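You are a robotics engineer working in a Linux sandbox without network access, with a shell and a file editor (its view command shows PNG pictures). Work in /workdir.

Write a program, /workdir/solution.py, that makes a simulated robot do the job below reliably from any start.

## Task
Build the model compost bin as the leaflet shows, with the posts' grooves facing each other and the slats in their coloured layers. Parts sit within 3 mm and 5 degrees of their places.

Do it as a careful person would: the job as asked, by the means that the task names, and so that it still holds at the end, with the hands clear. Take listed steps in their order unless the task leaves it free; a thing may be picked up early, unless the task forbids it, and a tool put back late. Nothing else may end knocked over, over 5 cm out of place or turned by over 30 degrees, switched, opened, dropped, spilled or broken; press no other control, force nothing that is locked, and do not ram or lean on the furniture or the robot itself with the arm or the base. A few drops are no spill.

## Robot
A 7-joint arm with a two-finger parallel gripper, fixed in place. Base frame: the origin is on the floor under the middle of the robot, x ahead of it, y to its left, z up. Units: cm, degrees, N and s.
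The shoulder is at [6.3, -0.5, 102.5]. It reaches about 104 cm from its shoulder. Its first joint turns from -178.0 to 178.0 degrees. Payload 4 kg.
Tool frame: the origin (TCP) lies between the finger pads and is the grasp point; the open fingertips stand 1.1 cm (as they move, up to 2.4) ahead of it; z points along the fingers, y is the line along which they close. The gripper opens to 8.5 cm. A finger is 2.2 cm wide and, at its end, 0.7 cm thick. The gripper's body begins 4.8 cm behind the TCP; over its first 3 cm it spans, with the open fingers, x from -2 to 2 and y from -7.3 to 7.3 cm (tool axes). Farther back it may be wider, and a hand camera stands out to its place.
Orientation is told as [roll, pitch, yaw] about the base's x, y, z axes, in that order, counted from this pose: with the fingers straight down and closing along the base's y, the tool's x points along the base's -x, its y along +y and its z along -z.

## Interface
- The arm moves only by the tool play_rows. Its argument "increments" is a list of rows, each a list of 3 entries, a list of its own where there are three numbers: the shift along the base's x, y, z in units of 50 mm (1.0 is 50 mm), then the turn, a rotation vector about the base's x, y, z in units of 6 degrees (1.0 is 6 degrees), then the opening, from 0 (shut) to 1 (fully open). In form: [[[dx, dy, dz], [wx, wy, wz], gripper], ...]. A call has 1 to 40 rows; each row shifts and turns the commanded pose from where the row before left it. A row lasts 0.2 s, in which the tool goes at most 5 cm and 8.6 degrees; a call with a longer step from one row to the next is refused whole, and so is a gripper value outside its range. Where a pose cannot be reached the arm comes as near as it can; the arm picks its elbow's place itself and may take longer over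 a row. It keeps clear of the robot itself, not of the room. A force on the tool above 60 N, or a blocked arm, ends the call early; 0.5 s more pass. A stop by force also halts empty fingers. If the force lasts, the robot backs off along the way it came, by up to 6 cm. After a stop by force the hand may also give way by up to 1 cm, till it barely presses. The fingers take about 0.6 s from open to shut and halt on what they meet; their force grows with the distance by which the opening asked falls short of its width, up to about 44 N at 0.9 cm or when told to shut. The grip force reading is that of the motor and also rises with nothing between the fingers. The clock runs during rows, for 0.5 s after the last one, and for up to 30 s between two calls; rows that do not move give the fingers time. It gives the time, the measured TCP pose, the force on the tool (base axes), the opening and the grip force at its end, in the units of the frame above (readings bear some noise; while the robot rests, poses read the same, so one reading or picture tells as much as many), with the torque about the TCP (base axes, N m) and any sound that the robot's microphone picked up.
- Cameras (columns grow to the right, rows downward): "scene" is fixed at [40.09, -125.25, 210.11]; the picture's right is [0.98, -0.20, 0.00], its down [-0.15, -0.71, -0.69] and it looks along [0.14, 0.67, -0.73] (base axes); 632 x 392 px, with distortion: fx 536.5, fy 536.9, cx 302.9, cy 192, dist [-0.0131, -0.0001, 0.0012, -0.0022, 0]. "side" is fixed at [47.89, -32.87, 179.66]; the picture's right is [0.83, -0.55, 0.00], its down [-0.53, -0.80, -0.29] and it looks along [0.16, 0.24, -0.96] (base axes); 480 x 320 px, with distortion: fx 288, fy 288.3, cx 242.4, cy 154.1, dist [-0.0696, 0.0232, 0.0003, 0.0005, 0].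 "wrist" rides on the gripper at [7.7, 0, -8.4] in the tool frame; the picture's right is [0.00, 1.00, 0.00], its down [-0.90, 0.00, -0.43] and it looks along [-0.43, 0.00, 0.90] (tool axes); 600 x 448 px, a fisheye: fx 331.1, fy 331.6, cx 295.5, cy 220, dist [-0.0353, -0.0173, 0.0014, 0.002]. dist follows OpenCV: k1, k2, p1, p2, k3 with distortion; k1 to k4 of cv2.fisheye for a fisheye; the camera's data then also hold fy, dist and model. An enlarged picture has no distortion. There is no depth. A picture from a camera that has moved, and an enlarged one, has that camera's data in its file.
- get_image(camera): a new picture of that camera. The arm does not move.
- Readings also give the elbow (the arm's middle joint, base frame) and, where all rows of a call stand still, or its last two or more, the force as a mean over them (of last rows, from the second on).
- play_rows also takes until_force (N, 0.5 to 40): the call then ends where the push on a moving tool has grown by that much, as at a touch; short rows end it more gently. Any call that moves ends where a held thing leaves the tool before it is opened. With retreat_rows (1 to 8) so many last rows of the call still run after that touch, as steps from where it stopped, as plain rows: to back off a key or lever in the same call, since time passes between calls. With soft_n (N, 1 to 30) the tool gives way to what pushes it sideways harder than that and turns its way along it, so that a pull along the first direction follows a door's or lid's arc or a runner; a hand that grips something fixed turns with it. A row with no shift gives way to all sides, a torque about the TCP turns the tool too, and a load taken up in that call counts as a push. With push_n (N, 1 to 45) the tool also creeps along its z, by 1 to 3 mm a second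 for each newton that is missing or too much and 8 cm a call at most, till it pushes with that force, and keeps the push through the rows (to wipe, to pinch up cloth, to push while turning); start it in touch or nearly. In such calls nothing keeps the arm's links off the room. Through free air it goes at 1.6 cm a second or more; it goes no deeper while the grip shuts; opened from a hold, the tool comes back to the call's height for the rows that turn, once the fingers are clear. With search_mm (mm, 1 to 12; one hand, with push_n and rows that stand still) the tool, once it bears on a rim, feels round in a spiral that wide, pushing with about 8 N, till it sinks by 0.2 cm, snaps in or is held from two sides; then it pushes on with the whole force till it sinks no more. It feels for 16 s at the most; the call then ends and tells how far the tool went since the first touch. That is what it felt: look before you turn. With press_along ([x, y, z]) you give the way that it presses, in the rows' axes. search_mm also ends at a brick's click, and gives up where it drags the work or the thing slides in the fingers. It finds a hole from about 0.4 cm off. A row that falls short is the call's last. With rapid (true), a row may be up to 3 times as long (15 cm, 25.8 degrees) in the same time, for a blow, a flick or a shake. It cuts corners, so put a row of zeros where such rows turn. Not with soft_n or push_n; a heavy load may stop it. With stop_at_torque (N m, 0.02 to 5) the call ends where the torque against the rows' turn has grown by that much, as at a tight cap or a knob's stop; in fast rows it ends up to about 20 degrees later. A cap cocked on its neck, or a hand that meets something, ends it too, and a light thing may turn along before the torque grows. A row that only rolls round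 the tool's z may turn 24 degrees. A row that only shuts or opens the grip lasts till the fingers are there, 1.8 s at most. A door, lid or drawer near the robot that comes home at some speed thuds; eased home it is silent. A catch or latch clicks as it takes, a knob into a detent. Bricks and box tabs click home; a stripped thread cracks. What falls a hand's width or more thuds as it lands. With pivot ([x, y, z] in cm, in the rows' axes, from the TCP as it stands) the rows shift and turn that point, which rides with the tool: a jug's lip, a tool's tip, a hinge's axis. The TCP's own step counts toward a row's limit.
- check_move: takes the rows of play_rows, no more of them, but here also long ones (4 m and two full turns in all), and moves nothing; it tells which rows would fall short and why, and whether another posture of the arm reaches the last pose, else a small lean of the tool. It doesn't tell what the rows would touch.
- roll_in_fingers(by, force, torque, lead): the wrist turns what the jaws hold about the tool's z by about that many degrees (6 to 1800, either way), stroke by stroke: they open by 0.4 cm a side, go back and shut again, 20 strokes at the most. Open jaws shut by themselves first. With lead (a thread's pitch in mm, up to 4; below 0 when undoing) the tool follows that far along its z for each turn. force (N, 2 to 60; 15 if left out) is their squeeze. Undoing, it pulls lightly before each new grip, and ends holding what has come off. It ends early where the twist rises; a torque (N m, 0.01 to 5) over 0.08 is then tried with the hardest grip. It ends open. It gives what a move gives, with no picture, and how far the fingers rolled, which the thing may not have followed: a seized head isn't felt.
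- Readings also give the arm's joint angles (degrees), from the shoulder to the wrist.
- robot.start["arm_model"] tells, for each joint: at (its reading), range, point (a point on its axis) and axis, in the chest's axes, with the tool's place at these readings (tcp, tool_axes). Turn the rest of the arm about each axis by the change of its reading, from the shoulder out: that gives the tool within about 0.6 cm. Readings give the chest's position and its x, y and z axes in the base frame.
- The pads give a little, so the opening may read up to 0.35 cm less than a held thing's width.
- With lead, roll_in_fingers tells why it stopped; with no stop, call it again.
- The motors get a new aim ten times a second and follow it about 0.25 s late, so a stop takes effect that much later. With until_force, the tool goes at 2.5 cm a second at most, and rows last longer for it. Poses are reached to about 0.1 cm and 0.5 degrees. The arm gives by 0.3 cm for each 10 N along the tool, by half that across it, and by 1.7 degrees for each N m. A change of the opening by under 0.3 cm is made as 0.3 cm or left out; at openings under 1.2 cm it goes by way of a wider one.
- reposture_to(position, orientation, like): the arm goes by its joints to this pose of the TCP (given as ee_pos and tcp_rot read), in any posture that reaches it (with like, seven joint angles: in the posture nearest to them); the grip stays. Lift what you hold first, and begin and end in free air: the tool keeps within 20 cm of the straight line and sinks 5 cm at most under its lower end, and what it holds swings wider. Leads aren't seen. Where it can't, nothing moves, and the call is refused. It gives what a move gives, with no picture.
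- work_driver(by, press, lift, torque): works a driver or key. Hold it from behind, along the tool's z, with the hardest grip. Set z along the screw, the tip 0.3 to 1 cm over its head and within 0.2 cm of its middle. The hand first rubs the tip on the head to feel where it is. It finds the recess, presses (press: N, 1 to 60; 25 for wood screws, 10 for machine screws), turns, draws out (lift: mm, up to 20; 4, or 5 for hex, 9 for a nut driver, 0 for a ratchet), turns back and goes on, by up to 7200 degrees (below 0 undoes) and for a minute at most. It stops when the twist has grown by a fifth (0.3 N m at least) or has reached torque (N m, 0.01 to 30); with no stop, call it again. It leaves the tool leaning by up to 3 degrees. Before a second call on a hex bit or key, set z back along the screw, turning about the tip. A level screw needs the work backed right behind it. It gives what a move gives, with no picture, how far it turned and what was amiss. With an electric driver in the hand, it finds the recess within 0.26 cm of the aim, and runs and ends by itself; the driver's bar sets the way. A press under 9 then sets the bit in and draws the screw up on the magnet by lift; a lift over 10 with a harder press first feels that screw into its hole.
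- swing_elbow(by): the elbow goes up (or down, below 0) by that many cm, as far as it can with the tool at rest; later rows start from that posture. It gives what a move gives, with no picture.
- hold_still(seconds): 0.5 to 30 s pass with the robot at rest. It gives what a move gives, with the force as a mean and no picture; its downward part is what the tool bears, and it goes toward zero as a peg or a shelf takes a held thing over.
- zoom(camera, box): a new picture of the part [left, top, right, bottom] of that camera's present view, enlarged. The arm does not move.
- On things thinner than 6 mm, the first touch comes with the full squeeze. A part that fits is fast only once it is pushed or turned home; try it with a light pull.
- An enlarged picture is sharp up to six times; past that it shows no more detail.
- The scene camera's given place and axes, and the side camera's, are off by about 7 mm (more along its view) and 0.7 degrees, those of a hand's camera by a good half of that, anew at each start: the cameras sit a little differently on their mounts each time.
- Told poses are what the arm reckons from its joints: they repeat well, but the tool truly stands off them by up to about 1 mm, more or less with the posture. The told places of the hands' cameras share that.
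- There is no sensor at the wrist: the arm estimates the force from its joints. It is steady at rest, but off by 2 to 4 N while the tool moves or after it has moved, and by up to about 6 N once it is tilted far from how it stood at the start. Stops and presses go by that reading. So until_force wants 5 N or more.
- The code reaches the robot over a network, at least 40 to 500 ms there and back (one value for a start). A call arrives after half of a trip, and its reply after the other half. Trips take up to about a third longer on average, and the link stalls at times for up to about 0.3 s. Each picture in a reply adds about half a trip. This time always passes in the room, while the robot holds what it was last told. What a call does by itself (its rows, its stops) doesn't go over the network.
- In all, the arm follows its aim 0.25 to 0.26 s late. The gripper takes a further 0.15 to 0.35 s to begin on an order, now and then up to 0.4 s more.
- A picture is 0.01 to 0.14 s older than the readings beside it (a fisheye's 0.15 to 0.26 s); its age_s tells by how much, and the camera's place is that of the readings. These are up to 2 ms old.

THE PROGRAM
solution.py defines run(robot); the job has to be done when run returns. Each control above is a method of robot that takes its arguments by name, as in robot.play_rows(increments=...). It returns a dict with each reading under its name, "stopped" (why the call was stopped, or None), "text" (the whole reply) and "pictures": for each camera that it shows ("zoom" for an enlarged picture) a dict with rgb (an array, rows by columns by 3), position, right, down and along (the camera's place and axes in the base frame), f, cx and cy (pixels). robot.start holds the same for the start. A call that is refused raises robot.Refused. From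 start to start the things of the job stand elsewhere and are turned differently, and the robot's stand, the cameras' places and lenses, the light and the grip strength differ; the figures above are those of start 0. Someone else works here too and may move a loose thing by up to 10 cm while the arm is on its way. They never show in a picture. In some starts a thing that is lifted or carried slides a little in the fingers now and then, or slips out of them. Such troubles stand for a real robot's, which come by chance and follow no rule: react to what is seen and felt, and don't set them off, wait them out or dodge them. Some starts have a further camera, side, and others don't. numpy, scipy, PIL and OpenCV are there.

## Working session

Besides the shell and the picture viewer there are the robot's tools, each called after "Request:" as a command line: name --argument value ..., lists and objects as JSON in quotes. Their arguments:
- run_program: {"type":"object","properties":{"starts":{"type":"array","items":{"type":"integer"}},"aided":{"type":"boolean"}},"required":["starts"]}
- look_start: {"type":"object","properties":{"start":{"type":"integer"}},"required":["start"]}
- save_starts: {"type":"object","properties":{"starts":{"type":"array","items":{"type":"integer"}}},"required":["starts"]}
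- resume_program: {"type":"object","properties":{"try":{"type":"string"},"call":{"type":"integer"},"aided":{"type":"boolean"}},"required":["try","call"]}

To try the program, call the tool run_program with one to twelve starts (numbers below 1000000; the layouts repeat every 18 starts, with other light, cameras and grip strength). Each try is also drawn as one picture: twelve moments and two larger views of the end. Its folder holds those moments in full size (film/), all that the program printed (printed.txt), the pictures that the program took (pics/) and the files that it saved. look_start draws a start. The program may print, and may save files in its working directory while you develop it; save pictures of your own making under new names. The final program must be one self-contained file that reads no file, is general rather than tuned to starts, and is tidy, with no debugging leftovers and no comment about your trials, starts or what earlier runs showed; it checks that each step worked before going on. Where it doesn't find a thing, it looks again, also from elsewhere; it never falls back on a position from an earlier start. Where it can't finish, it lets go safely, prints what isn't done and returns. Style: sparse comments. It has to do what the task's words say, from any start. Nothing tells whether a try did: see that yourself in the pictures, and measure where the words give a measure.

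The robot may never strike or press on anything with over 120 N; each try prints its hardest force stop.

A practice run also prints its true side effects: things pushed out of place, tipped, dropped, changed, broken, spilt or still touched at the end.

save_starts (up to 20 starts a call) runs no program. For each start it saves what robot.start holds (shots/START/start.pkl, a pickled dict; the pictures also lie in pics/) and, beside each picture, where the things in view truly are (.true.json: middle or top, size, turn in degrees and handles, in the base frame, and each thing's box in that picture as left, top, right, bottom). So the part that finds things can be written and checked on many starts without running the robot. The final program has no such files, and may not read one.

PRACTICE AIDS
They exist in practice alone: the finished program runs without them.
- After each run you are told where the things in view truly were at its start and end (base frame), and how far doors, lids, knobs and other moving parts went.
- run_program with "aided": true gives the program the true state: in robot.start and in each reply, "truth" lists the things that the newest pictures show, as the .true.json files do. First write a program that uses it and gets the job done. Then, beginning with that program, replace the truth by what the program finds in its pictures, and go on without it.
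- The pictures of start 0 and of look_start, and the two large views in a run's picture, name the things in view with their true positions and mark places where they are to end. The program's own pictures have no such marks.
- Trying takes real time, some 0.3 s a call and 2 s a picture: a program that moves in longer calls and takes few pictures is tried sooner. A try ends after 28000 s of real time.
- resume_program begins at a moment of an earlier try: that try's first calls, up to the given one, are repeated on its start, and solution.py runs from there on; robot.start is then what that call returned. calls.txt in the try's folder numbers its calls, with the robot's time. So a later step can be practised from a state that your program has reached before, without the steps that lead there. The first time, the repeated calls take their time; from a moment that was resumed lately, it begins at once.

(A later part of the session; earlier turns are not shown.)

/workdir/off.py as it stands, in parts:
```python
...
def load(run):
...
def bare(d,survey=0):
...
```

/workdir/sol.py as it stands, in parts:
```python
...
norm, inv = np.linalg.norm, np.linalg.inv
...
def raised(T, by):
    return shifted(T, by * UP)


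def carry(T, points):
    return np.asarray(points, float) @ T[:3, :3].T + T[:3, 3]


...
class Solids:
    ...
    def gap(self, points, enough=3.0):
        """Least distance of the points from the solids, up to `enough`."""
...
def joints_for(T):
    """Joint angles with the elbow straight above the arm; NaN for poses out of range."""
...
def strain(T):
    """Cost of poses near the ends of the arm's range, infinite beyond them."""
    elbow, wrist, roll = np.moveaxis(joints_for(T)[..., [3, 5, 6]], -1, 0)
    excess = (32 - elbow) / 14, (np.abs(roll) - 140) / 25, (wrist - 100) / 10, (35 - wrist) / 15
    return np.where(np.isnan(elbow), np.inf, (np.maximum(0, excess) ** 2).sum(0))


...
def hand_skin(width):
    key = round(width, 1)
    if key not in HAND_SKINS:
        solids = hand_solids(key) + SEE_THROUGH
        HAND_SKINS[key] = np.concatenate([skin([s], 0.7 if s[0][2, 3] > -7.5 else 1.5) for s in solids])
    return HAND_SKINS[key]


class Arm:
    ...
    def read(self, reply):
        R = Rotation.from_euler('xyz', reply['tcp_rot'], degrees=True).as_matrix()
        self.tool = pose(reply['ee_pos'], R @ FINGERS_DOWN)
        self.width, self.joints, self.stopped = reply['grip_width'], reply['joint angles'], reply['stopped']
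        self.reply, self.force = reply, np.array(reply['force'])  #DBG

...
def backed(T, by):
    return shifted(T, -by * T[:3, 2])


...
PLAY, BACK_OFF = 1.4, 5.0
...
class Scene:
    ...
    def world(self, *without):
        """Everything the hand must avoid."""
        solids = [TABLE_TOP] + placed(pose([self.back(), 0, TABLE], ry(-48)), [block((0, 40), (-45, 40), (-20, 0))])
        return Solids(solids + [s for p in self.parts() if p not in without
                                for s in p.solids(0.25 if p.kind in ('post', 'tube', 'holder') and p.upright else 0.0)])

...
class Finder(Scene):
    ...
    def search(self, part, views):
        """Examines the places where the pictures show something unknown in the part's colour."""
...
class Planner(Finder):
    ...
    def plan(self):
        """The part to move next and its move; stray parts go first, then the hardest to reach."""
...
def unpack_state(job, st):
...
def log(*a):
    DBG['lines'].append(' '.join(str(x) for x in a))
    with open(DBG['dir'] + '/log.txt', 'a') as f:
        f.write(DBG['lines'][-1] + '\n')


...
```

Request:
run_program --starts '[200,201,202,203,204,205,206,207,208]'

```text
start 200: the program ran to its end; ended at 551 s after 238 calls; force stops 0; side effects: none; picture: runs/038_start200/film.png
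truly, at the start (base frame, cm): compost bin base middle [58.7, -4.4, 75.1], turned -89.0 degrees; brown slat middle [68.5, 15.9, 76.0], turned -90.0 degrees; brown slat middle [73.5, 15.9, 76.0], turned -90.0 degrees; brown slat middle [48.5, 15.9, 76.0], turned -90.0 degrees; brown slat middle [53.5, 15.9, 76.0], turned -90.0 degrees; green slat middle [53.5, 31.6, 76.0], turned -90.0 degrees; green slat middle [58.5, 31.6, 76.0], turned -90.0 degrees; green slat middle [63.5, 31.6, 76.0], turned -90.0 degrees; green slat middle [63.5, 15.9, 76.0], turned -90.0 degrees; yellow slat middle [48.5, 31.6, 76.0], turned -90.0 degrees; yellow slat middle [73.5, 31.6, 76.0], turned -90.0 degrees; yellow slat middle [58.5, 15.9, 76.0], turned -90.0 degrees; yellow slat middle [68.5, 31.6, 76.0], turned -90.0 degrees; grooved post middle [45.7, -22.7, 79.9], turned 0.0 degrees; grooved post middle [45.7, -29.5, 79.9], turned -90.0 degrees; grooved post middle [45.7, -36.3, 79.9], turned 180.0 degrees
truly, at the end (base frame, cm): compost bin base middle [58.7, -4.4, 75.1], turned -89.0 degrees; brown slat middle [68.5, 16.0, 76.0], turned -90.0 degrees; brown slat middle [49.9, -4.2, 78.9], turned -94.0 degrees; brown slat middle [48.5, 16.0, 76.0], turned -90.0 degrees; brown slat middle [53.5, 16.0, 76.0], turned -90.0 degrees; green slat middle [53.5, 31.7, 76.0], turned -90.0 degrees; green slat middle [58.5, 31.7, 76.0], turned -90.0 degrees; green slat middle [63.5, 31.7, 76.0], turned -90.0 degrees; green slat middle [63.5, 16.0, 76.0], turned -90.0 degrees; yellow slat middle [48.5, 31.7, 76.0], turned -90.0 degrees; yellow slat middle [73.5, 31.6, 76.0], turned -90.0 degrees; yellow slat middle [58.5, 16.0, 76.0], turned -90.0 degrees; yellow slat middle [68.5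, 31.7, 76.0], turned -90.0 degrees; grooved post middle [65.7, 2.7, 80.3], turned -179.0 degrees; grooved post middle [51.6, 2.9, 80.4], turned -89.0 degrees; grooved post middle [51.8, -11.5, 80.4], turned 1.0 degrees
trouble: harness drop
trouble: no clear way for the arm
trouble: no clear way for the arm
trouble: no clear way for the arm
trouble: no clear way for the arm
trouble: no clear way for the arm
built 5 real 734 s waiting 332 sim 550.6 pics 56
Not done (no clear way for the arm): brown slat, brown slat, brown slat, brown slat, green slat, green slat, green slat, green slat, yellow slat, yellow slat, yellow slat, yellow slat, lid, thermometer

start 201: the program ran to its end; ended at 2449 s after 1062 calls; force stops 0; side effects: none; picture: runs/038_start201/film.png
truly, at the start (base frame, cm): compost bin base middle [56.6, -9.6, 75.1], turned 90.0 degrees; brown slat middle [68.5, 11.0, 76.0], turned -90.0 degrees; brown slat middle [73.5, 11.0, 76.0], turned -90.0 degrees; brown slat middle [48.5, 11.0, 76.0], turned -90.0 degrees; brown slat middle [53.5, 11.0, 76.0], turned -90.0 degrees; green slat middle [53.5, 26.7, 76.0], turned -90.0 degrees; green slat middle [58.5, 26.7, 76.0], turned -90.0 degrees; green slat middle [63.5, 26.7, 76.0], turned -90.0 degrees; green slat middle [63.5, 11.0, 76.0], turned -90.0 degrees; yellow slat middle [48.5, 26.7, 76.0], turned -90.0 degrees; yellow slat middle [73.5, 26.7, 76.0], turned -90.0 degrees; yellow slat middle [58.5, 11.0, 76.0], turned -90.0 degrees; yellow slat middle [68.5, 26.7, 76.0], turned -90.0 degrees; grooved post middle [48.4, -27.2, 79.9], turned -4.0 degrees; grooved post middle [48.0, -34.0, 79.9], turned -94.0 degrees; grooved post middle [47.5, -40.8, 79.9],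 turned 176.0 degrees
truly, at the end (base frame, cm): compost bin base middle [56.6, -9.6, 75.1], turned 90.0 degrees; brown slat middle [49.6, -9.7, 77.8], turned 90.0 degrees; brown slat middle [63.6, -9.6, 77.8], turned 91.0 degrees; brown slat middle [56.7, -16.6, 77.8], turned 0.0 degrees; brown slat middle [56.6, -2.7, 77.8], turned -180.0 degrees; green slat middle [56.5, -2.6, 81.0], turned 0.0 degrees; green slat middle [63.6, -9.6, 81.0], turned -89.0 degrees; green slat middle [49.6, -9.7, 81.0], turned 90.0 degrees; green slat middle [56.7, -16.6, 81.0], turned 0.0 degrees; yellow slat middle [49.6, -9.7, 84.2], turned -90.0 degrees; yellow slat middle [56.6, -16.6, 84.2], turned -180.0 degrees; yellow slat middle [59.2, -9.8, 77.8], turned -66.0 degrees; yellow slat middle [63.6, -9.5, 84.2], turned -90.0 degrees; grooved post middle [63.7, -16.6, 80.3], turned 90.0 degrees; grooved post middle [49.5, -2.7, 80.3], turned -89.0 degrees; grooved post middle [49.6, -16.7, 80.3], turned 0.0 degrees
trouble: a part slipped out of the fingers
trouble: harness drop
trouble: a part slipped out of the fingers
trouble: a part slipped out of the fingers
trouble: harness drop
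trouble: harness drop
trouble: harness drop
trouble: the hand cannot get at the yellow slat
trouble: the hand cannot get at the yellow slat
trouble: the hand cannot get at the yellow slat
trouble: the hand cannot get at the yellow slat
trouble: the hand cannot get at the yellow slat
trouble: the hand cannot get at the yellow slat
built 16 real 2344 s waiting 1581 sim 2448.7 pics 262
Not done (the hand cannot get at the yellow slat): yellow slat, lid, thermometer

start 202: the program ran to its end; ended at 727 s after 288 calls; force stops 0; side effects: none; picture: runs/038_start202/film.png
truly, at the start (base frame, cm): compost bin base middle [53.7, -14.7, 75.1], turned -93.0 degrees; brown slat middle [63.5, 6.0, 76.0], turned -90.0 degrees; brown slat middle [68.5, 6.0, 76.0], turned -90.0 degrees; brown slat middle [43.5, 6.0, 76.0], turned -90.0 degrees; brown slat middle [48.5, 6.0, 76.0], turned -90.0 degrees; green slat middle [48.5, 21.7, 76.0], turned -90.0 degrees; green slat middle [53.5, 21.7, 76.0], turned -90.0 degrees; green slat middle [58.5, 21.7, 76.0], turned -90.0 degrees; green slat middle [58.5, 6.0, 76.0], turned -90.0 degrees; yellow slat middle [43.5, 21.7, 76.0], turned -90.0 degrees; yellow slat middle [68.5, 21.7, 76.0], turned -90.0 degrees; yellow slat middle [53.5, 6.0, 76.0], turned -90.0 degrees; yellow slat middle [63.5, 21.7, 76.0], turned -90.0 degrees; grooved post middle [41.9, -31.9, 79.9], turned -2.0 degrees; grooved post middle [41.6, -38.7, 79.9], turned -92.0 degrees; grooved post middle [41.4, -45.5, 79.9], turned 178.0 degrees
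truly, at the end (base frame, cm): compost bin base middle [53.7, -14.7, 75.1], turned -93.0 degrees; brown slat middle [63.5, 6.0, 76.0], turned -90.0 degrees; brown slat middle [47.4, -40.6, 75.5], turned 30.0 degrees; brown slat middle [43.5, 6.0, 76.0], turned -90.0 degrees; brown slat middle [48.5, 6.0, 76.0], turned -90.0 degrees; green slat middle [48.5, 21.7, 76.0], turned -90.0 degrees; green slat middle [53.5, 21.7, 76.0], turned -90.0 degrees; green slat middle [58.5, 21.7, 76.0], turned -90.0 degrees; green slat middle [58.5, 6.0, 76.0], turned -90.0 degrees; yellow slat middle [43.5, 21.7, 76.0], turned -90.0 degrees; yellow slat middle [68.5, 21.7, 76.0], turned -90.0 degrees; yellow slat middle [53.5, 6.0, 76.0], turned -90.0 degrees; yellow slat middle [63.5, 21.7, 76.0], turned -90.0 degrees; grooved post middle [46.3, -21.3, 80.3], turned -3.0 degrees; grooved post middle [60.2, -22.1, 80.3], turned 87.0 degrees; grooved post middle [47.1, -7.4, 80.3], turned -93.0 degrees
trouble: harness drop
trouble: no clear way for the arm
trouble: no clear way for the arm
trouble: no clear way for the arm
trouble: no clear way for the arm
trouble: no clear way for the arm
trouble: no clear way for the arm
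built 5 real 888 s waiting 428 sim 726.9 pics 65
Not done (no clear way for the arm): brown slat, brown slat, brown slat, brown slat, green slat, green slat, green slat, green slat, yellow slat, yellow slat, yellow slat, yellow slat, lid, thermometer

start 203: the program ran to its end; ended at 1622 s after 707 calls; force stops 0; side effects: none; picture: runs/038_start203/film.png
truly, at the start (base frame, cm): compost bin base middle [57.1, 0.0, 75.1], turned -89.0 degrees; brown slat middle [63.5, 20.9, 76.0], turned -90.0 degrees; brown slat middle [68.5, 20.9, 76.0], turned -90.0 degrees; brown slat middle [43.5, 20.9, 76.0], turned -90.0 degrees; brown slat middle [48.5, 20.9, 76.0], turned -90.0 degrees; green slat middle [48.5, 36.6, 76.0], turned -90.0 degrees; green slat middle [53.5, 36.6, 76.0], turned -90.0 degrees; green slat middle [58.5, 36.6, 76.0], turned -90.0 degrees; green slat middle [58.5, 20.9, 76.0], turned -90.0 degrees; yellow slat middle [43.5, 36.6, 76.0], turned -90.0 degrees; yellow slat middle [68.5, 36.6, 76.0], turned -90.0 degrees; yellow slat middle [53.5, 20.9, 76.0], turned -90.0 degrees; yellow slat middle [63.5, 36.6, 76.0], turned -90.0 degrees; grooved post middle [41.9, -16.4, 79.9], turned -3.0 degrees; grooved post middle [41.5, -23.1, 79.9], turned -93.0 degrees; grooved post middle [41.1, -29.9, 79.9], turned 177.0 degrees
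truly, at the end (base frame, cm): compost bin base middle [57.1, 0.0, 75.1], turned -89.0 degrees; brown slat middle [64.1, 0.0, 77.8], turned -89.0 degrees; brown slat middle [50.2, -0.1, 77.8], turned 91.0 degrees; brown slat middle [57.2, -7.0, 77.8], turned -179.0 degrees; brown slat middle [57.0, 6.9, 77.8], turned -179.0 degrees; green slat middle [57.3, -7.0, 81.0], turned -179.0 degrees; green slat middle [64.1, 0.1, 81.0], turned -89.0 degrees; green slat middle [50.2, -0.1, 81.0], turned 91.0 degrees; green slat middle [57.0, 7.0, 81.0], turned 1.0 degrees; yellow slat middle [50.2, -0.1, 84.2], turned -89.0 degrees; yellow slat middle [57.1, 6.9, 84.2], turned -179.0 degrees; yellow slat middle [57.2, -7.0, 84.2], turned 1.0 degrees; yellow slat middle [64.1, 0.1, 84.2], turned 91.0 degrees; grooved post middle [64.2, -6.9, 80.3], turned 91.0 degrees; grooved post middle [50.1, 6.9, 80.3], turned -89.0 degrees; grooved post middle [50.2, -7.1, 80.3], turned 1.0 degrees
trouble: harness drop
trouble: harness drop
trouble: harness drop
trouble: harness drop
built 19 real 1601 s waiting 1174 sim 1621.7 pics 146

start 204: the program ran to its end; ended at 1548 s after 753 calls; force stops 0; side effects: none; picture: runs/038_start204/film.png
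truly, at the start (base frame, cm): compost bin base middle [49.1, -5.3, 75.1], turned -175.0 degrees; brown slat middle [63.5, 16.0, 76.0], turned -90.0 degrees; brown slat middle [68.5, 16.0, 76.0], turned -90.0 degrees; brown slat middle [43.5, 16.0, 76.0], turned -90.0 degrees; brown slat middle [48.5, 16.0, 76.0], turned -90.0 degrees; green slat middle [48.5, 31.7, 76.0], turned -90.0 degrees; green slat middle [53.5, 31.7, 76.0], turned -90.0 degrees; green slat middle [58.5, 31.7, 76.0], turned -90.0 degrees; green slat middle [58.5, 16.0, 76.0], turned -90.0 degrees; yellow slat middle [43.5, 31.7, 76.0], turned -90.0 degrees; yellow slat middle [68.5, 31.7, 76.0], turned -90.0 degrees; yellow slat middle [53.5, 16.0, 76.0], turned -90.0 degrees; yellow slat middle [63.5, 31.7, 76.0], turned -90.0 degrees; grooved post middle [44.2, -22.0, 79.9], turned 1.0 degrees; grooved post middle [44.3, -28.8, 79.9], turned -89.0 degrees; grooved post middle [44.4, -35.6, 79.9], turned -179.0 degrees
truly, at the end (base frame, cm): compost bin base middle [49.1, -5.3, 75.1], turned -175.0 degrees; brown slat middle [56.1, -4.7, 77.8], turned -85.0 degrees; brown slat middle [42.2, -6.0, 77.8], turned 95.0 degrees; brown slat middle [49.8, -12.3, 77.8], turned 5.0 degrees; brown slat middle [48.4, 1.6, 77.8], turned -175.0 degrees; green slat middle [48.5, 1.6, 81.0], turned -175.0 degrees; green slat middle [56.1, -4.7, 81.0], turned -85.0 degrees; green slat middle [42.1, -6.0, 81.0], turned 95.0 degrees; green slat middle [49.8, -12.3, 81.0], turned -175.0 degrees; yellow slat middle [49.8, -12.3, 84.2], turned -175.0 degrees; yellow slat middle [56.1, -4.6, 84.2], turned -85.0 degrees; yellow slat middle [48.5, 1.6, 84.2], turned 5.0 degrees; yellow slat middle [42.2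, -5.9, 84.2], turned -84.0 degrees; grooved post middle [41.5, 1.0, 80.3], turned -85.0 degrees; grooved post middle [56.8, -11.7, 80.3], turned 95.0 degrees; grooved post middle [42.8, -12.9, 80.3], turned 6.0 degrees
trouble: harness drop
trouble: harness drop
trouble: harness drop
trouble: harness drop
built 19 real 1610 s waiting 1118 sim 1548.4 pics 158

start 205: the program ran to its end; ended at 1847 s after 892 calls; force stops 0; side effects: none; picture: runs/038_start205/film.png
truly, at the start (base frame, cm): compost bin base middle [52.3, -9.0, 75.1], turned -175.0 degrees; brown slat middle [58.5, 11.0, 76.0], turned -90.0 degrees; brown slat middle [63.5, 11.0, 76.0], turned -90.0 degrees; brown slat middle [38.5, 11.0, 76.0], turned -90.0 degrees; brown slat middle [43.5, 11.0, 76.0], turned -90.0 degrees; green slat middle [43.5, 26.7, 76.0], turned -90.0 degrees; green slat middle [48.5, 26.7, 76.0], turned -90.0 degrees; green slat middle [53.5, 26.7, 76.0], turned -90.0 degrees; green slat middle [53.5, 11.0, 76.0], turned -90.0 degrees; yellow slat middle [38.5, 26.7, 76.0], turned -90.0 degrees; yellow slat middle [63.5, 26.7, 76.0], turned -90.0 degrees; yellow slat middle [48.5, 11.0, 76.0], turned -90.0 degrees; yellow slat middle [58.5, 26.7, 76.0], turned -90.0 degrees; grooved post middle [38.7, -25.9, 79.9], turned -8.0 degrees; grooved post middle [37.7, -32.6, 79.9], turned -98.0 degrees; grooved post middle [36.8, -39.3, 79.9], turned 172.0 degrees
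truly, at the end (base frame, cm): compost bin base middle [52.3, -9.0, 75.1], turned -175.0 degrees; brown slat middle [59.3, -8.4, 77.8], turned -85.0 degrees; brown slat middle [45.3, -9.7, 77.8], turned 95.0 degrees; brown slat middle [53.0, -16.0, 77.8], turned 5.0 degrees; brown slat middle [51.7, -2.1, 77.8], turned 5.0 degrees; green slat middle [52.9, -16.0, 81.0], turned 5.0 degrees; green slat middle [59.3, -8.4, 81.0], turned -85.0 degrees; green slat middle [45.3, -9.6, 81.0], turned -85.0 degrees; green slat middle [51.6, -2.1, 81.0], turned -175.0 degrees; yellow slat middle [52.9, -16.0, 84.2], turned 5.0 degrees; yellow slat middle [45.3, -9.6, 84.2], turned 95.0 degrees; yellow slat middle [51.6, -2.0, 84.2], turned 5.0 degrees; yellow slat middle [59.3, -8.4, 84.2], turned 95.0 degrees; grooved post middle [58.6, -1.4, 80.3], turned -175.0 degrees; grooved post middle [44.6, -2.7, 80.3], turned -85.0 degrees; grooved post middle [59.9, -15.4, 80.3], turned 95.0 degrees
trouble: the brown slat has shifted too far in the fingers
trouble: harness drop
trouble: harness drop
trouble: harness drop
trouble: harness drop
built 19 real 1888 s waiting 1320 sim 1846.9 pics 190

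start 206: the program ran to its end; ended at 3045 s after 1212 calls; force stops 0; side effects: none; picture: runs/038_start206/film.png
truly, at the start (base frame, cm): compost bin base middle [51.7, 0.2, 75.1], turned 9.0 degrees; brown slat middle [62.9, 20.6, 76.0], turned -90.0 degrees; brown slat middle [67.9, 20.6, 76.0], turned -90.0 degrees; brown slat middle [42.9, 20.8, 76.0], turned -90.0 degrees; brown slat middle [47.9, 20.7, 76.0], turned -90.0 degrees; green slat middle [48.0, 36.4, 76.0], turned -90.0 degrees; green slat middle [53.0, 36.4, 76.0], turned -90.0 degrees; green slat middle [58.0, 36.3, 76.0], turned -90.0 degrees; green slat middle [57.9, 20.6, 76.0], turned -90.0 degrees; yellow slat middle [43.0, 36.5, 76.0], turned -90.0 degrees; yellow slat middle [68.0, 36.3, 76.0], turned -90.0 degrees; yellow slat middle [52.9, 20.7, 76.0], turned -90.0 degrees; yellow slat middle [63.0, 36.3, 76.0], turned -90.0 degrees; grooved post middle [42.9, -17.0, 79.9], turned -2.0 degrees; grooved post middle [42.7, -23.8, 79.9], turned -92.0 degrees; grooved post middle [42.4, -30.6, 79.9], turned 178.0 degrees
truly, at the end (base frame, cm): compost bin base middle [51.7, 0.2, 75.1], turned 9.0 degrees; brown slat middle [44.9, -0.9, 77.8], turned 99.0 degrees; brown slat middle [58.6, 1.3, 77.8], turned 99.0 degrees; brown slat middle [53.4, -11.2, 74.9], turned -171.0 degrees; brown slat middle [50.6, 7.1, 77.8], turned -171.0 degrees; green slat middle [48.0, 36.4, 76.0], turned -90.0 degrees; green slat middle [53.0, 36.4, 76.0], turned -90.0 degrees; green slat middle [58.0, 36.4, 76.0], turned -90.0 degrees; green slat middle [57.9, 20.7, 76.0], turned -90.0 degrees; yellow slat middle [43.0, 36.4, 76.0], turned -90.0 degrees; yellow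 slat middle [68.0, 36.3, 76.0], turned -90.0 degrees; yellow slat middle [52.9, 20.7, 76.0], turned -90.0 degrees; yellow slat middle [63.0, 36.3, 76.0], turned -90.0 degrees; grooved post middle [45.9, -7.8, 80.3], turned 9.0 degrees; grooved post middle [43.7, 6.0, 80.3], turned -81.0 degrees; grooved post middle [57.5, 8.3, 80.3], turned -171.0 degrees
trouble: harness drop
trouble: harness drop
trouble: the hand cannot get at the brown slat
trouble: no clear way for the arm
trouble: no clear way for the arm
trouble: the hand cannot get at the brown slat
trouble: the hand cannot get at the brown slat
trouble: the hand cannot get at the brown slat
trouble: the hand cannot get at the brown slat
trouble: the hand cannot get at the brown slat
trouble: the hand cannot get at the brown slat
trouble: the hand cannot get at the brown slat
built 8 real 4826 s waiting 1690 sim 3044.9 pics 306
Not done (the hand cannot get at the brown slat): brown slat, green slat, green slat, green slat, green slat, yellow slat, yellow slat, yellow slat, yellow slat, lid, thermometer

start 207: the program ran to its end; ended at 2927 s after 1353 calls; force stops 0; side effects: none; picture: runs/038_start207/film.png
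truly, at the start (base frame, cm): compost bin base middle [55.1, -9.7, 75.1], turned -97.0 degrees; brown slat middle [63.5, 10.9, 76.0], turned -90.0 degrees; brown slat middle [68.5, 10.9, 76.0], turned -90.0 degrees; brown slat middle [43.5, 10.9, 76.0], turned -90.0 degrees; brown slat middle [48.5, 10.9, 76.0], turned -90.0 degrees; green slat middle [48.5, 26.6, 76.0], turned -90.0 degrees; green slat middle [53.5, 26.6, 76.0], turned -90.0 degrees; green slat middle [58.5, 26.6, 76.0], turned -90.0 degrees; green slat middle [58.5, 10.9, 76.0], turned -90.0 degrees; yellow slat middle [43.5, 26.6, 76.0], turned -90.0 degrees; yellow slat middle [68.5, 26.6, 76.0], turned -90.0 degrees; yellow slat middle [53.5, 10.9, 76.0], turned -90.0 degrees; yellow slat middle [63.5, 26.6, 76.0], turned -90.0 degrees; grooved post middle [43.0, -26.6, 79.9], turned -2.0 degrees; grooved post middle [42.8, -33.4, 79.9], turned -92.0 degrees; grooved post middle [42.6, -40.2, 79.9], turned 178.0 degrees
truly, at the end (base frame, cm): compost bin base middle [55.1, -9.7, 75.1], turned -97.0 degrees; brown slat middle [48.2, -8.9, 77.8], turned 83.0 degrees; brown slat middle [62.2, -10.5, 77.8], turned 83.0 degrees; brown slat middle [56.0, -2.8, 77.8], turned 174.0 degrees; brown slat middle [54.4, -16.6, 77.8], turned -6.0 degrees; green slat middle [56.0, -2.8, 81.0], turned -6.0 degrees; green slat middle [48.2, -8.9, 81.0], turned -97.0 degrees; green slat middle [62.1, -10.5, 81.0], turned 83.0 degrees; green slat middle [54.4, -16.7, 81.0], turned -6.0 degrees; yellow slat middle [48.2, -9.0, 84.2], turned 83.0 degrees; yellow slat middle [62.2, -10.5, 84.2], turned -97.0 degrees; yellow slat middle [54.4, -16.6, 84.2], turned -6.0 degrees; yellow slat middle [55.9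, -2.8, 84.2], turned -6.0 degrees; grooved post middle [61.3, -17.4, 80.3], turned 83.0 degrees; grooved post middle [49.0, -1.9, 80.3], turned -96.0 degrees; grooved post middle [63.0, -3.5, 80.3], turned 173.0 degrees
trouble: harness drop
trouble: harness drop
trouble: harness drop
trouble: the brown slat does not go in
trouble: harness drop
built 19 real 2881 s waiting 1789 sim 2926.5 pics 299

start 208: the program ran to its end; ended at 2392 s after 1103 calls; force stops 0; side effects: none; picture: runs/038_start208/film.png
truly, at the start (base frame, cm): compost bin base middle [57.2, -15.8, 75.1], turned -92.0 degrees; brown slat middle [62.3, 5.2, 76.0], turned -92.0 degrees; brown slat middle [67.3, 5.0, 76.0], turned -92.0 degrees; brown slat middle [42.3, 5.8, 76.0], turned -92.0 degrees; brown slat middle [47.3, 5.6, 76.0], turned -92.0 degrees; green slat middle [47.7, 21.3, 76.0], turned -92.0 degrees; green slat middle [52.7, 21.2, 76.0], turned -92.0 degrees; green slat middle [57.7, 21.0, 76.0], turned -92.0 degrees; green slat middle [57.3, 5.3, 76.0], turned -92.0 degrees; yellow slat middle [42.7, 21.5, 76.0], turned -92.0 degrees; yellow slat middle [67.7, 20.7, 76.0], turned -92.0 degrees; yellow slat middle [52.3, 5.5, 76.0], turned -92.0 degrees; yellow slat middle [62.7, 20.9, 76.0], turned -92.0 degrees; grooved post middle [44.3, -32.9, 79.9], turned -2.0 degrees; grooved post middle [44.1, -39.7, 79.9], turned -92.0 degrees; grooved post middle [43.9, -46.5, 79.9], turned 178.0 degrees
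truly, at the end (base frame, cm): compost bin base middle [57.2, -15.8, 75.1], turned -92.0 degrees; brown slat middle [50.3, -15.7, 77.8], turned 88.0 degrees; brown slat middle [64.3, -16.1, 77.8], turned 88.0 degrees; brown slat middle [57.1, -22.8, 77.8], turned 178.0 degrees; brown slat middle [57.5, -8.8, 77.8], turned -2.0 degrees; green slat middle [57.5, -8.9, 81.0], turned -2.0 degrees; green slat middle [57.0, -22.8, 81.0], turned 178.0 degrees; green slat middle [50.3, -15.6, 81.0], turned 88.0 degrees; green slat middle [64.3, -16.1, 81.0], turned -92.0 degrees; yellow slat middle [57.0, -22.9, 84.2], turned 178.0 degrees; yellow slat middle [57.5, -8.9, 84.2], turned -2.0 degrees; yellow slat middle [64.2, -16.1, 84.2], turned -92.0 degrees; yellow slat middle [50.2, -15.7, 84.2], turned -92.0 degrees; grooved post middle [50.0, -22.6, 80.3], turned -2.0 degrees; grooved post middle [50.5, -8.6, 80.3], turned -92.0 degrees; grooved post middle [64.0, -23.1, 80.3], turned 88.0 degrees
trouble: harness drop
trouble: harness drop
trouble: harness drop
trouble: a part slipped out of the fingers
trouble: harness drop
trouble: the lid is not where it was
built 19 real 2365 s waiting 1554 sim 2392.0 pics 240
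```

```bash
cd /workdir; for s in 200 202; do echo "=== $s"; grep -v "colour \|^    h \|settled" runs/038_start$s/log.txt | sed -n '/HARNESS/,$p' | cut -c1-200 | head -50; grep -B8 HARNESS runs/038_start$s/log.txt | cut -c1-200 | head -12; done
```

```text
=== 200
   HARNESS dropped the brown slat at 18 of 24 [52.07 -5.96 91.87] height 14.0
TROUBLE Trouble('harness drop') t 415.5 call 198 [52.07 -5.96 91.87]
   lump brown slat [52.05 -4.58 77.83] shots 48 51 (array([49.82, -4.1 , 79.03]), array([-0.04, -0.92, -0.4 ]))
  [030] examine brown slat share 0.95 shot 51 [48.21 -4.02 78.94] 85.8 moved [ 0.01  0.05  0.3   1.5  -8.71 -4.67]
   keep brown slat 0.95 gap -0.44 [49.79 -4.2  79.1 ] [0.07 0.92 0.38] [ 0.99 -0.12  0.1 ] 
== rest z180 [73.3  16.06] brown slat [49.79 -4.2  79.1 ] z84 cost 30.8 leans 74 -60 w 0.6 [ 2.23 -0.   -0.51] t 438.2 real 592 call 210
  [031] refit brown slat share 0.93 shot 52 [48.19 -4.05 78.91] 85.6 moved [-0.02 -0.04 -0.02  0.1   0.01 -0.16]
TROUBLE Trouble('no clear way for the arm') t 461.5 call 214 [47.89 -1.9  94.72]
== rest z180 [73.3  16.06] brown slat [49.77 -4.24 79.07] z84 cost 30.5 leans 75 -55 w 0.6 [ 3.16 -0.   -0.31] t 465.9 real 625 call 216
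  [032] refit brown slat share 0.79 shot 53 [48.25 -3.58 78.91] 85.7 moved [ 0.06  0.48  0.   -0.   -0.    0.05]
TROUBLE Trouble('no clear way for the arm') t 481.2 call 219 [48.09 -1.22 91.04]
== rest z180 [73.3  16.06] brown slat [49.83 -3.76 79.07] z84 cost 29.8 leans 75 -55 w 0.6 [ 2.16 -0.   -0.61] t 487.2 real 656 call 221
  [033] refit brown slat share 0.90 shot 54 [48.22 -3.86 78.92] 85.8 moved [-0.03 -0.28  0.01 -0.01  0.02  0.1 ]
TROUBLE Trouble('no clear way for the arm') t 502.8 call 224 [51.34  0.28 99.7 ]
== rest z180 [73.3  16.06] brown slat [49.8  -4.04 79.08] z84 cost 30.3 leans 75 -55 w 0.6 [ 3.16 -0.   -0.61] t 507.2 real 691 call 226
  [034] refit brown slat share 0.91 shot 55 [48.21 -4.03 78.9 ] 85.6 moved [-0.01 -0.17 -0.02  0.04  0.01 -0.14]
TROUBLE Trouble('no clear way for the arm') t 521.2 call 229 [ 47.83  -0.9  100.09]
== rest z180 [73.3  16.06] brown slat [49.79 -4.21 79.06] z84 cost 30.5 leans 75 -55 w 0.6 [ 3.16 -0.   -0.31] t 525.7 real 724 call 231
  [035] refit brown slat share 0.79 shot 56 [48.18 -4.02 78.88] 85.6 moved [-0.02  0.01 -0.02  0.09  0.02  0.05]
TROUBLE Trouble('no clear way for the arm') t 540.5 call 234 [48.13 -1.08 91.07]
        colour brown slat 0.93 edges 0.68
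        colour brown slat 0.72 edges 0.50
        colour brown slat 0.41 edges 0.59
        colour brown slat 0.29 edges 0.35
  [029] refit brown slat share 0.68 shot 48 [73.31 15.98 74.34] 90.8 moved [ 0.01 -0.08 -0.07  0.11 -0.01  0.56]
  closed 0.61 21.0 [0.9 0.2 0.3] [ 0.04 -0.01 -0.08 -0.07 -0.3  -0.02]
  lifted 0.61 [ 0.6  0.  -1.3] [0.16, 0.09, 0.06] [ 0.01  0.   -0.13 -0.17 -0.2   0.2 ]
   carry 24 heights 3.0 12.7 22.8
   HARNESS dropped the brown slat at 18 of 24 [52.07 -5.96 91.87] height 14.0
=== 202
   HARNESS dropped the brown slat at 21 of 32 [ 65.13 -30.94  88.7 ] height 10.5
TROUBLE Trouble('harness drop') t 458.9 call 205 [ 65.13 -30.94  88.7 ]
   elbow [7.3, 33.1, 29.6, 90.1, -18.3, 41.4, 0.6]
   lump brown slat [ 65.2  -29.65  76.85] shots 48 52 (array([ 66.55, -27.66,  76.43]), array([ 0.04,  0.98, -0.19]))
  [029] examine brown slat share 0.84 shot 52 [ 65.06 -27.5   75.37] 88.0 moved [-0.05  0.    0.18 -0.77 -1.68  0.09]
   keep brown slat 0.84 gap -0.03 [ 66.66 -27.56  75.34] [ 0.03  0.99 -0.15] [-1.    0.04  0.02] 
== rest z90 [ 46.61 -39.15] brown slat [ 66.66 -27.56  75.34] z89 cost 45.4 leans 9 0 w 3.2 [ 0.   -2.18  1.6 ] t 489.5 real 647 call 221
   elbow [-14.1, 63.7, 32.6, 21.2, -20.7, 95.6, -65.8]
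  [030] refit brown slat share 1.00 shot 53 [ 68.19 -27.58  75.3 ] 88.2 moved [-0.07  0.03 -0.01  0.08 -0.05  0.15]
  [031] refit brown slat share 1.00 shot 54 [ 68.23 -27.6   75.29] 88.0 moved [ 0.03 -0.01 -0.01 -0.01 -0.02 -0.2 ]
  closed 3.2 37.3 [-0.1  1.2  1.3] [-0.   -0.05 -0.24  0.14 -0.21 -0.36]
  lifted 3.2 [1.3 3.5 0.5] [-0.41, 0.26, -0.11] [-0.04 -0.06 -0.12  0.04 -0.21 -0.36]
   carry 26 heights 3.2 4.3 9.0
  [032] grip brown slat share 0.96 shot 55 [ 46.6  -39.32  78.48] -150.6 moved [-0.06  0.03 -0.03  0.09 -0.04  0.23]
  lowered to 0.11 (0, 0)
   off [-0.03 -0.09 -0.14] [ 0.08  0.21 -0.25] [-44.1, 18.3, 0.6, 117.5, -0.5, 19.5, 0.5]
   lump brown slat [ 47.41 -40.54  76.85] shots 55 59 (array([ 47.31, -40.53,  77.2 ]), array([-0.87, -0.5 ,  0.02]))
  [033] examine brown slat share 0.95 shot 59 [ 48.19 -41.99  75.6 ] -150.0 moved [-0.04 -0.    0.28  0.17  0.1   0.01]
   keep brown slat 0.95 gap 0.02 [ 47.39 -40.61  75.6 ] [-0.87 -0.5   0.  ] [-0.5   0.87  0.  ] 
== rest z90 [68.43  7.71] brown slat [ 47.39 -40.61  75.6 ] z90 cost 33.1 leans 65 -25 w 3.2 [4.11 1.83 1.6 ] t 565.7 real 721 call 253
   elbow [-98.8, 64.2, -47.5, 74.4, -24.5, 66.4, 110.9]
  [034] refit brown slat share 0.96 shot 60 [ 48.28 -42.08  75.64] -150.1 moved [ 0.09 -0.09  0.04  0.08 -0.09 -0.09]
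TROUBLE Trouble('no clear way for the arm') t 591.1 call 258 [ 43.87 -42.62  79.99]
== rest z90 [68.43  7.71] brown slat [ 47.49 -40.7   75.64] z90 cost 32.9 leans 65 -25 w 3.2 [4.11 1.83 1.6 ] t 600.5 real 753 call 260
  [035] refit brown slat share 0.96 shot 61 [ 48.28 -42.09  75.64] -150.1 moved [-0.   -0.01 -0.   -0.01  0.    0.01]
TROUBLE Trouble('no clear way for the arm') t 615.4 call 263 [ 43.99 -42.68  79.89]
== rest z90 [68.43  7.71] brown slat [ 47.48 -40.71  75.64] z90 cost 32.9 leans 65 -25 w 3.2 [4.11 1.83 1.6 ] t 624.8 real 785 call 265
  [036] refit brown slat share 1.00 shot 62 [ 48.33 -42.05  75.61] -150.1 moved [ 0.05  0.05 -0.03 -0.09  0.12  0.01]
TROUBLE Trouble('no clear way for the arm') t 639.7 call 268 [ 44.   -42.72  79.94]
== rest z90 [68.43  7.71] brown slat [ 47.53 -40.66  75.61] z90 cost 33.1 leans 65 -25 w 3.2 [4.11 1.83 1.6 ] t 649.2 real 809 call 270
  [037] refit brown slat share 0.96 shot 63 [ 48.35 -42.05  75.59] -150.1 moved [ 0.02 -0.   -0.02 -0.07  0.09 -0.02]
TROUBLE Trouble('no clear way for the arm') t 663.7 call 273 [ 44.   -42.61  79.89]
== rest z90 [68.43  7.71] brown slat [ 47.56 -40.66  75.59] z90 cost 33.2 leans 65 -25 w 3.2 [4.11 1.83 1.6 ] t 673.2 real 851 call 275
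   off [ 0.09  0.08 -0.12] [-0.15 -0.06  0.27] [-81.9, 69.3, -10.6, 73.7, -53.7, 73.7, 140.0]
  [038] refit brown slat share 1.00 shot 64 [ 48.38 -42.06  75.59] -150.1 moved [ 0.02 -0.01  0.01 -0.01  0.02  0.02]
TROUBLE Trouble('no clear way for the arm') t 690.0 call 279 [ 43.93 -42.72  79.99]
== rest z90 [68.43  7.71] brown slat [ 47.58 -40.68  75.59] z90 cost 33.1 leans 65 -25 w 3.2 [4.11 1.83 1.6 ] t 699.4 real 875 call 281
  [039] refit brown slat share 1.00 shot 65 [ 48.37 -42.06  75.59] -150.1 moved [-0.    0.01 -0.   -0.03  0.04 -0.01]
TROUBLE Trouble('no clear way for the arm') t 713.3 call 284 [ 43.92 -42.73  80.04]
  adopted ('tube',) 0.16 [ 0.03  0.06  0.06 -0.02  0.22  2.21]
== ('slat', 2, 0) brown slat [68.44  6.11 76.06] z0 cost 0.9 leans 15 15 w 0.6 [-1.37  0.    4.07] t 428.8 real 581 call 196
        colour brown slat 0.94 edges 0.84
        colour brown slat 0.94 edges 0.84
  [028] refit brown slat share 0.84 shot 48 [68.5   6.07 74.41] 90.4 moved [ 0.06 -0.03 -0.04  0.09 -0.01  0.13]
  closed 0.59 35.7 [1.1 2.2 0.7] [-0.03  0.07  0.08 -0.39 -0.1  -0.19]
  lifted 0.59 [-1.3  2.2  0.1] [-0.31, -0.02, -0.23] [ 0.    0.07  0.02 -0.39 -0.1  -0.19]
   carry 32 heights 3.1 4.9 22.9
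   HARNESS dropped the brown slat at 21 of 32 [ 65.13 -30.94  88.7 ] height 10.5
```

```bash
cd /workdir; python - <<'E'
import cv2,numpy as np
ims=[cv2.imread('runs/038_start%d/film.png'%s)[600:] for s in (200,202,206,201)]
cv2.imwrite('view/t.png',np.vstack(ims))
E
```

```text
(no output)
```

View /workdir/view/t.png

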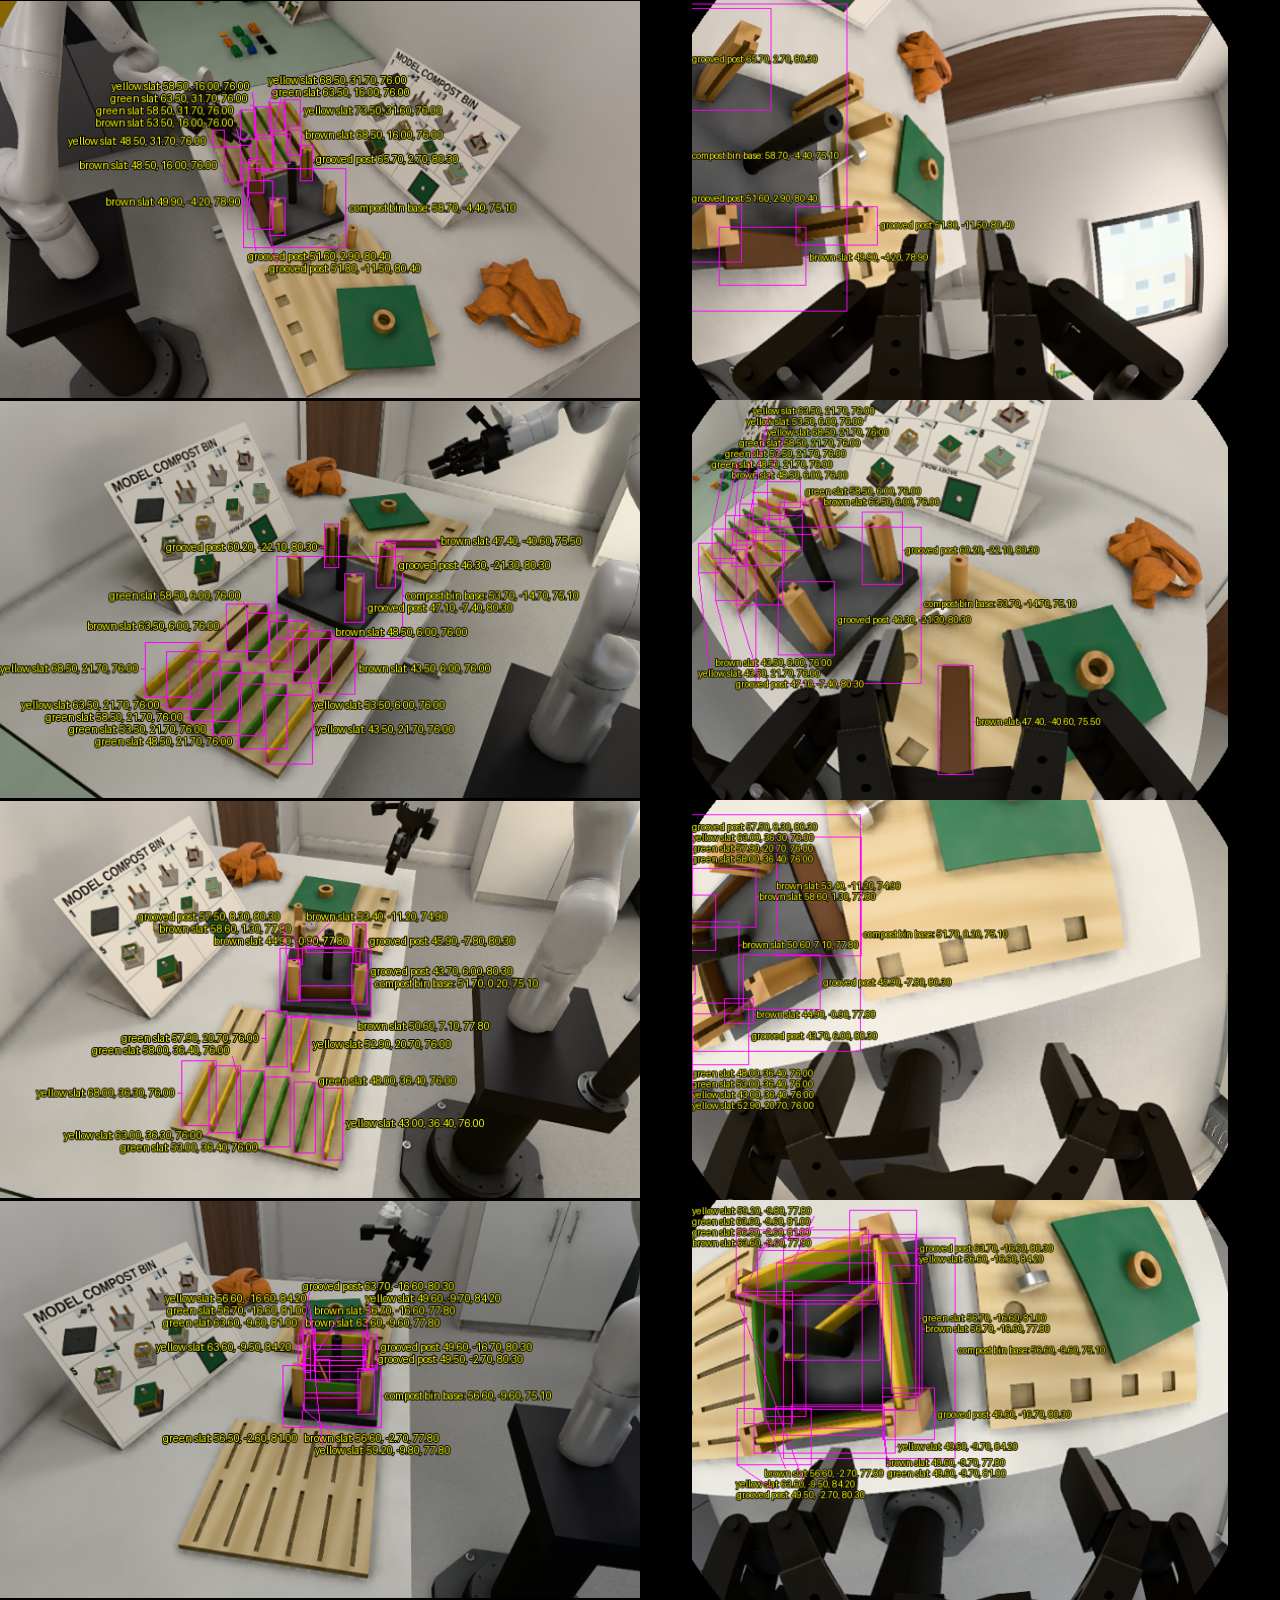

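```bash
cd /workdir; cat > st_slip.py <<'E'
import glob,re,pickle,numpy as np
from collections import Counter
c=Counter()
for f in sorted(glob.glob('runs/0[2-9]*/log.txt')):
    try: d=pickle.load(open(f.replace('log.txt','dbg.pkl'),'rb')); base=list(d['states'].values())[-1]['base'][2]
    except Exception: continue
    L=open(f).read().splitlines(); cur=None
    for i,l in enumerate(L):
        if l.startswith('=='): cur=l
        kind='nat' if 'TROUBLE' in l and 'slipped' in l else 'har' if 'HARNESS dropped' in l else None
        if kind and cur:
            name=re.search(r'(slat|post|tube|lid|thermometer) \[',cur); name=name.group(1) if name else '?'
            k=next((m for m in L[i:i+200] if m.startswith('   keep') and name in m),None)
            c[kind,name]+=1
            if k and name=='slat':
                p=np.array(re.search(r'\[([^\]]*)\]',k).group(1).split(),float); q=np.linalg.inv(base)@np.r_[p,1]
                if abs(q[:2]).max()<7.6: print(f[5:18],kind,cur[3:20],q[:3].round(1),k[k.index(']')+1:][:45]); c[kind,'inside']+=1
print(c)
E
python st_slip.py; cat > t_200.py <<'E'
from off import *
sol.log=lambda *a:None
for run,call in (('038_start200',210),('038_start202',253)):
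    d=load(run); j=bare(d); unpack_state(j,d['states'][call]); j.arm.width=8.5
    p,m=j.plan(); at=p.T@m[1].G
    print(run,m[0],[(b,strain(backed(at,b)).round(1),round(j.world().gap(carry(backed(at,b),hand_skin(m[1].width+PLAY))),2)) for b in (0,2.5,5)],[strain(raised(backed(at,5),h)).round(1) for h in (3,6,10,15)], joints_for(at).round())
E
python t_200.py; grep -v "colour \|^    h \|settled" runs/038_start206/log.txt | grep -A60 HARNESS | grep "^==\|TROUBLE\|keep\|HARNESS\|touch\|dragged"| cut -c1-190 | head -40
```

```text
022_start75/l nat ('slat', 0, 2) ye [ 2.6 -6.4  6.2]  [ 0.46 -0.17  0.87] [-0.89 -0.13  0.44] 
038_start201/ har ('slat', 3, 2) ye [1.7 1.2 2. ]  [ 0.38 -0.92 -0.09] [0.24 0.01 0.97] 
Counter({('nat', 'slat'): 37, ('har', 'slat'): 28, ('nat', 'post'): 2, ('nat', 'lid'): 1, ('nat', 'inside'): 1, ('nat', 'thermometer'): 1, ('har', 'inside'): 1})
038_start200 30.821949317072725 [(0, np.float64(0.0), np.float64(0.57)), (2.5, np.float64(0.0), np.float64(0.7)), (5, np.float64(0.0), np.float64(1.1))] [np.float64(0.0), np.float64(0.0), np.float64(0.0), np.float64(0.0)] [  41.   65.    0.  116.   77.   73. -108.]
038_start202 33.14352853655119 [(0, np.float64(0.0), np.float64(0.28)), (2.5, np.float64(0.0), np.float64(0.98)), (5, np.float64(inf), np.float64(2.04))] [np.float64(inf), np.float64(inf), np.float64(inf), np.float64(inf)] [-77.  71.   0.  73. -62.  79. 145.]
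   HARNESS dropped the brown slat at 4 of 11 [67.01 17.01 81.11] height 3.0
TROUBLE Trouble('harness drop') t 504.5 call 233 [67.01 17.01 81.11]
   keep brown slat 0.73 gap -0.08 [67.15 17.27 76.83] [ 0.    1.   -0.02] [-0.01  0.02  1.  ] 
== ('slat', 1, 0) brown slat [67.15 17.27 76.83] z1 cost 0.7 leans 14 15 w 0.6 [-1.37  0.    3.77] t 536.5 real 685 call 248
== ('slat', 3, 0) brown slat [62.95 20.64 76.03] z0 cost 0.9 leans 15 15 w 0.6 [-1.37  0.    4.07] t 603.3 real 742 call 276
== ('slat', 2, 0) brown slat [47.93 20.79 76.  ] z0 cost 1.5 leans -15 -15 w 0.6 [ 1.37 -0.    4.07] t 675.6 real 803 call 308
== ('slat', 0, 0) brown slat [42.9  20.77 75.98] z0 cost 1.7 leans -5 -5 w 0.6 [ 2.62 -0.    3.81] t 744.5 real 874 call 342
   HARNESS dropped the brown slat at 36 of 37 [ 52.63 -13.86  94.65] height 16.8
TROUBLE Trouble('harness drop') t 778.1 call 354 [ 52.63 -13.86  94.65]
   keep brown slat 0.83 gap -0.25 [ 49.85 -11.42  75.24] [-0.99 -0.14 -0.02] [-0.1   0.65  0.75] 
== drag brown slat [ 49.85 -11.42  75.24] [14.  0.  0.] lean 20 heading 90 [ 49.85 -12.24  78.33] t 797.3 real 1105 call 366
  touch [ 0.03 -0.05  0.29  0.    0.09 -0.37] [ 0.6 -0.6  0.3]
  dragged [14.  0.  0.] [13.84 -0.02 -1.71  0.1  -0.   -0.2 ] [-4.9  0.4  6.7]
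   keep brown slat 0.76 gap -0.28 [ 49.93 -11.35  75.2 ] [-0.99 -0.16 -0.  ] [-0.11  0.68  0.73] 
TROUBLE Trouble('the hand cannot get at the brown slat') t 887.0 call 395 [ 44.04 -21.7   87.67]
   keep brown slat 0.80 gap -0.10 [ 49.92 -11.36  75.32] [-0.99 -0.16  0.  ] [-0.1   0.64  0.76] 
== drag brown slat [ 49.92 -11.36  75.32] [14.  0.  0.] lean 20 heading 90 [ 49.92 -12.18  78.41] t 1008.0 real 1513 call 449
  touch [-0.07 -0.05  0.15  0.   -0.    0.1 ] [ 0.4 -0.2  0.8]
  dragged [14.  0.  0.] [13.8  -0.16 -1.79 -0.1   0.09  0.03] [-4.3  0.1  6.7]
   keep brown slat 0.81 gap -0.11 [ 49.99 -11.37  75.35] [-0.99 -0.16 -0.  ] [-0.11  0.64  0.76] 
== drag brown slat [ 49.99 -11.37  75.35] [14.  0.  0.] lean 20 heading 90 [ 49.99 -12.19  78.44] t 1099.6 real 1767 call 479
  touch [-0.01 -0.05  0.09 -0.    0.19  0.17] [1.6 0.1 0.5]
  dragged [14.  0.  0.] [13.92 -0.08 -1.83 -0.    0.19  0.17] [-3.1  1.3  5.9]
   keep brown slat 0.80 gap -0.16 [ 50.09 -11.34  75.21] [-0.99 -0.16 -0.  ] [-0.12  0.69  0.71] 
== drag brown slat [ 50.09 -11.34  75.21] [14.  0.  0.] lean 40 heading 45 [ 45.06 -13.08  78.18] t 1189.4 real 1981 call 508
  touch [ 0.02 -0.04 -0.16  0.02 -0.12  0.14] [1.3 1.1 1.5]
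  dragged [14.  0.  0.] [13.72 -0.15 -1.66 -0.16 -0.16 -0.19] [-5.  -0.9  6. ]
TROUBLE Trouble('no clear way for the arm') t 1244.3 call 516 [ 58.74 -13.23  80.51]
   keep brown slat 0.79 gap -0.21 [ 50.75 -11.16  75.21] [-0.99 -0.17 -0.01] [-0.12  0.67  0.74] 
== drag brown slat [ 50.75 -11.16  75.21] [14.  0.  0.] lean 20 heading 75 [ 54.48 -11.3   78.3 ] t 1290.5 real 2124 call 541
  touch [-0.07 -0.02  0.26 -0.17  0.14 -0.17] [ 1.1 -0.5 -1.3]
  dragged [14.  0.  0.] [13.81 -0.02 -1.69 -0.24  0.26 -0.13] [-2.5  0.2  7.6]
   keep brown slat 0.93 gap -0.07 [ 50.89 -11.31  75.33] [-0.99 -0.16  0.  ] [-0.11  0.67  0.73] 
```

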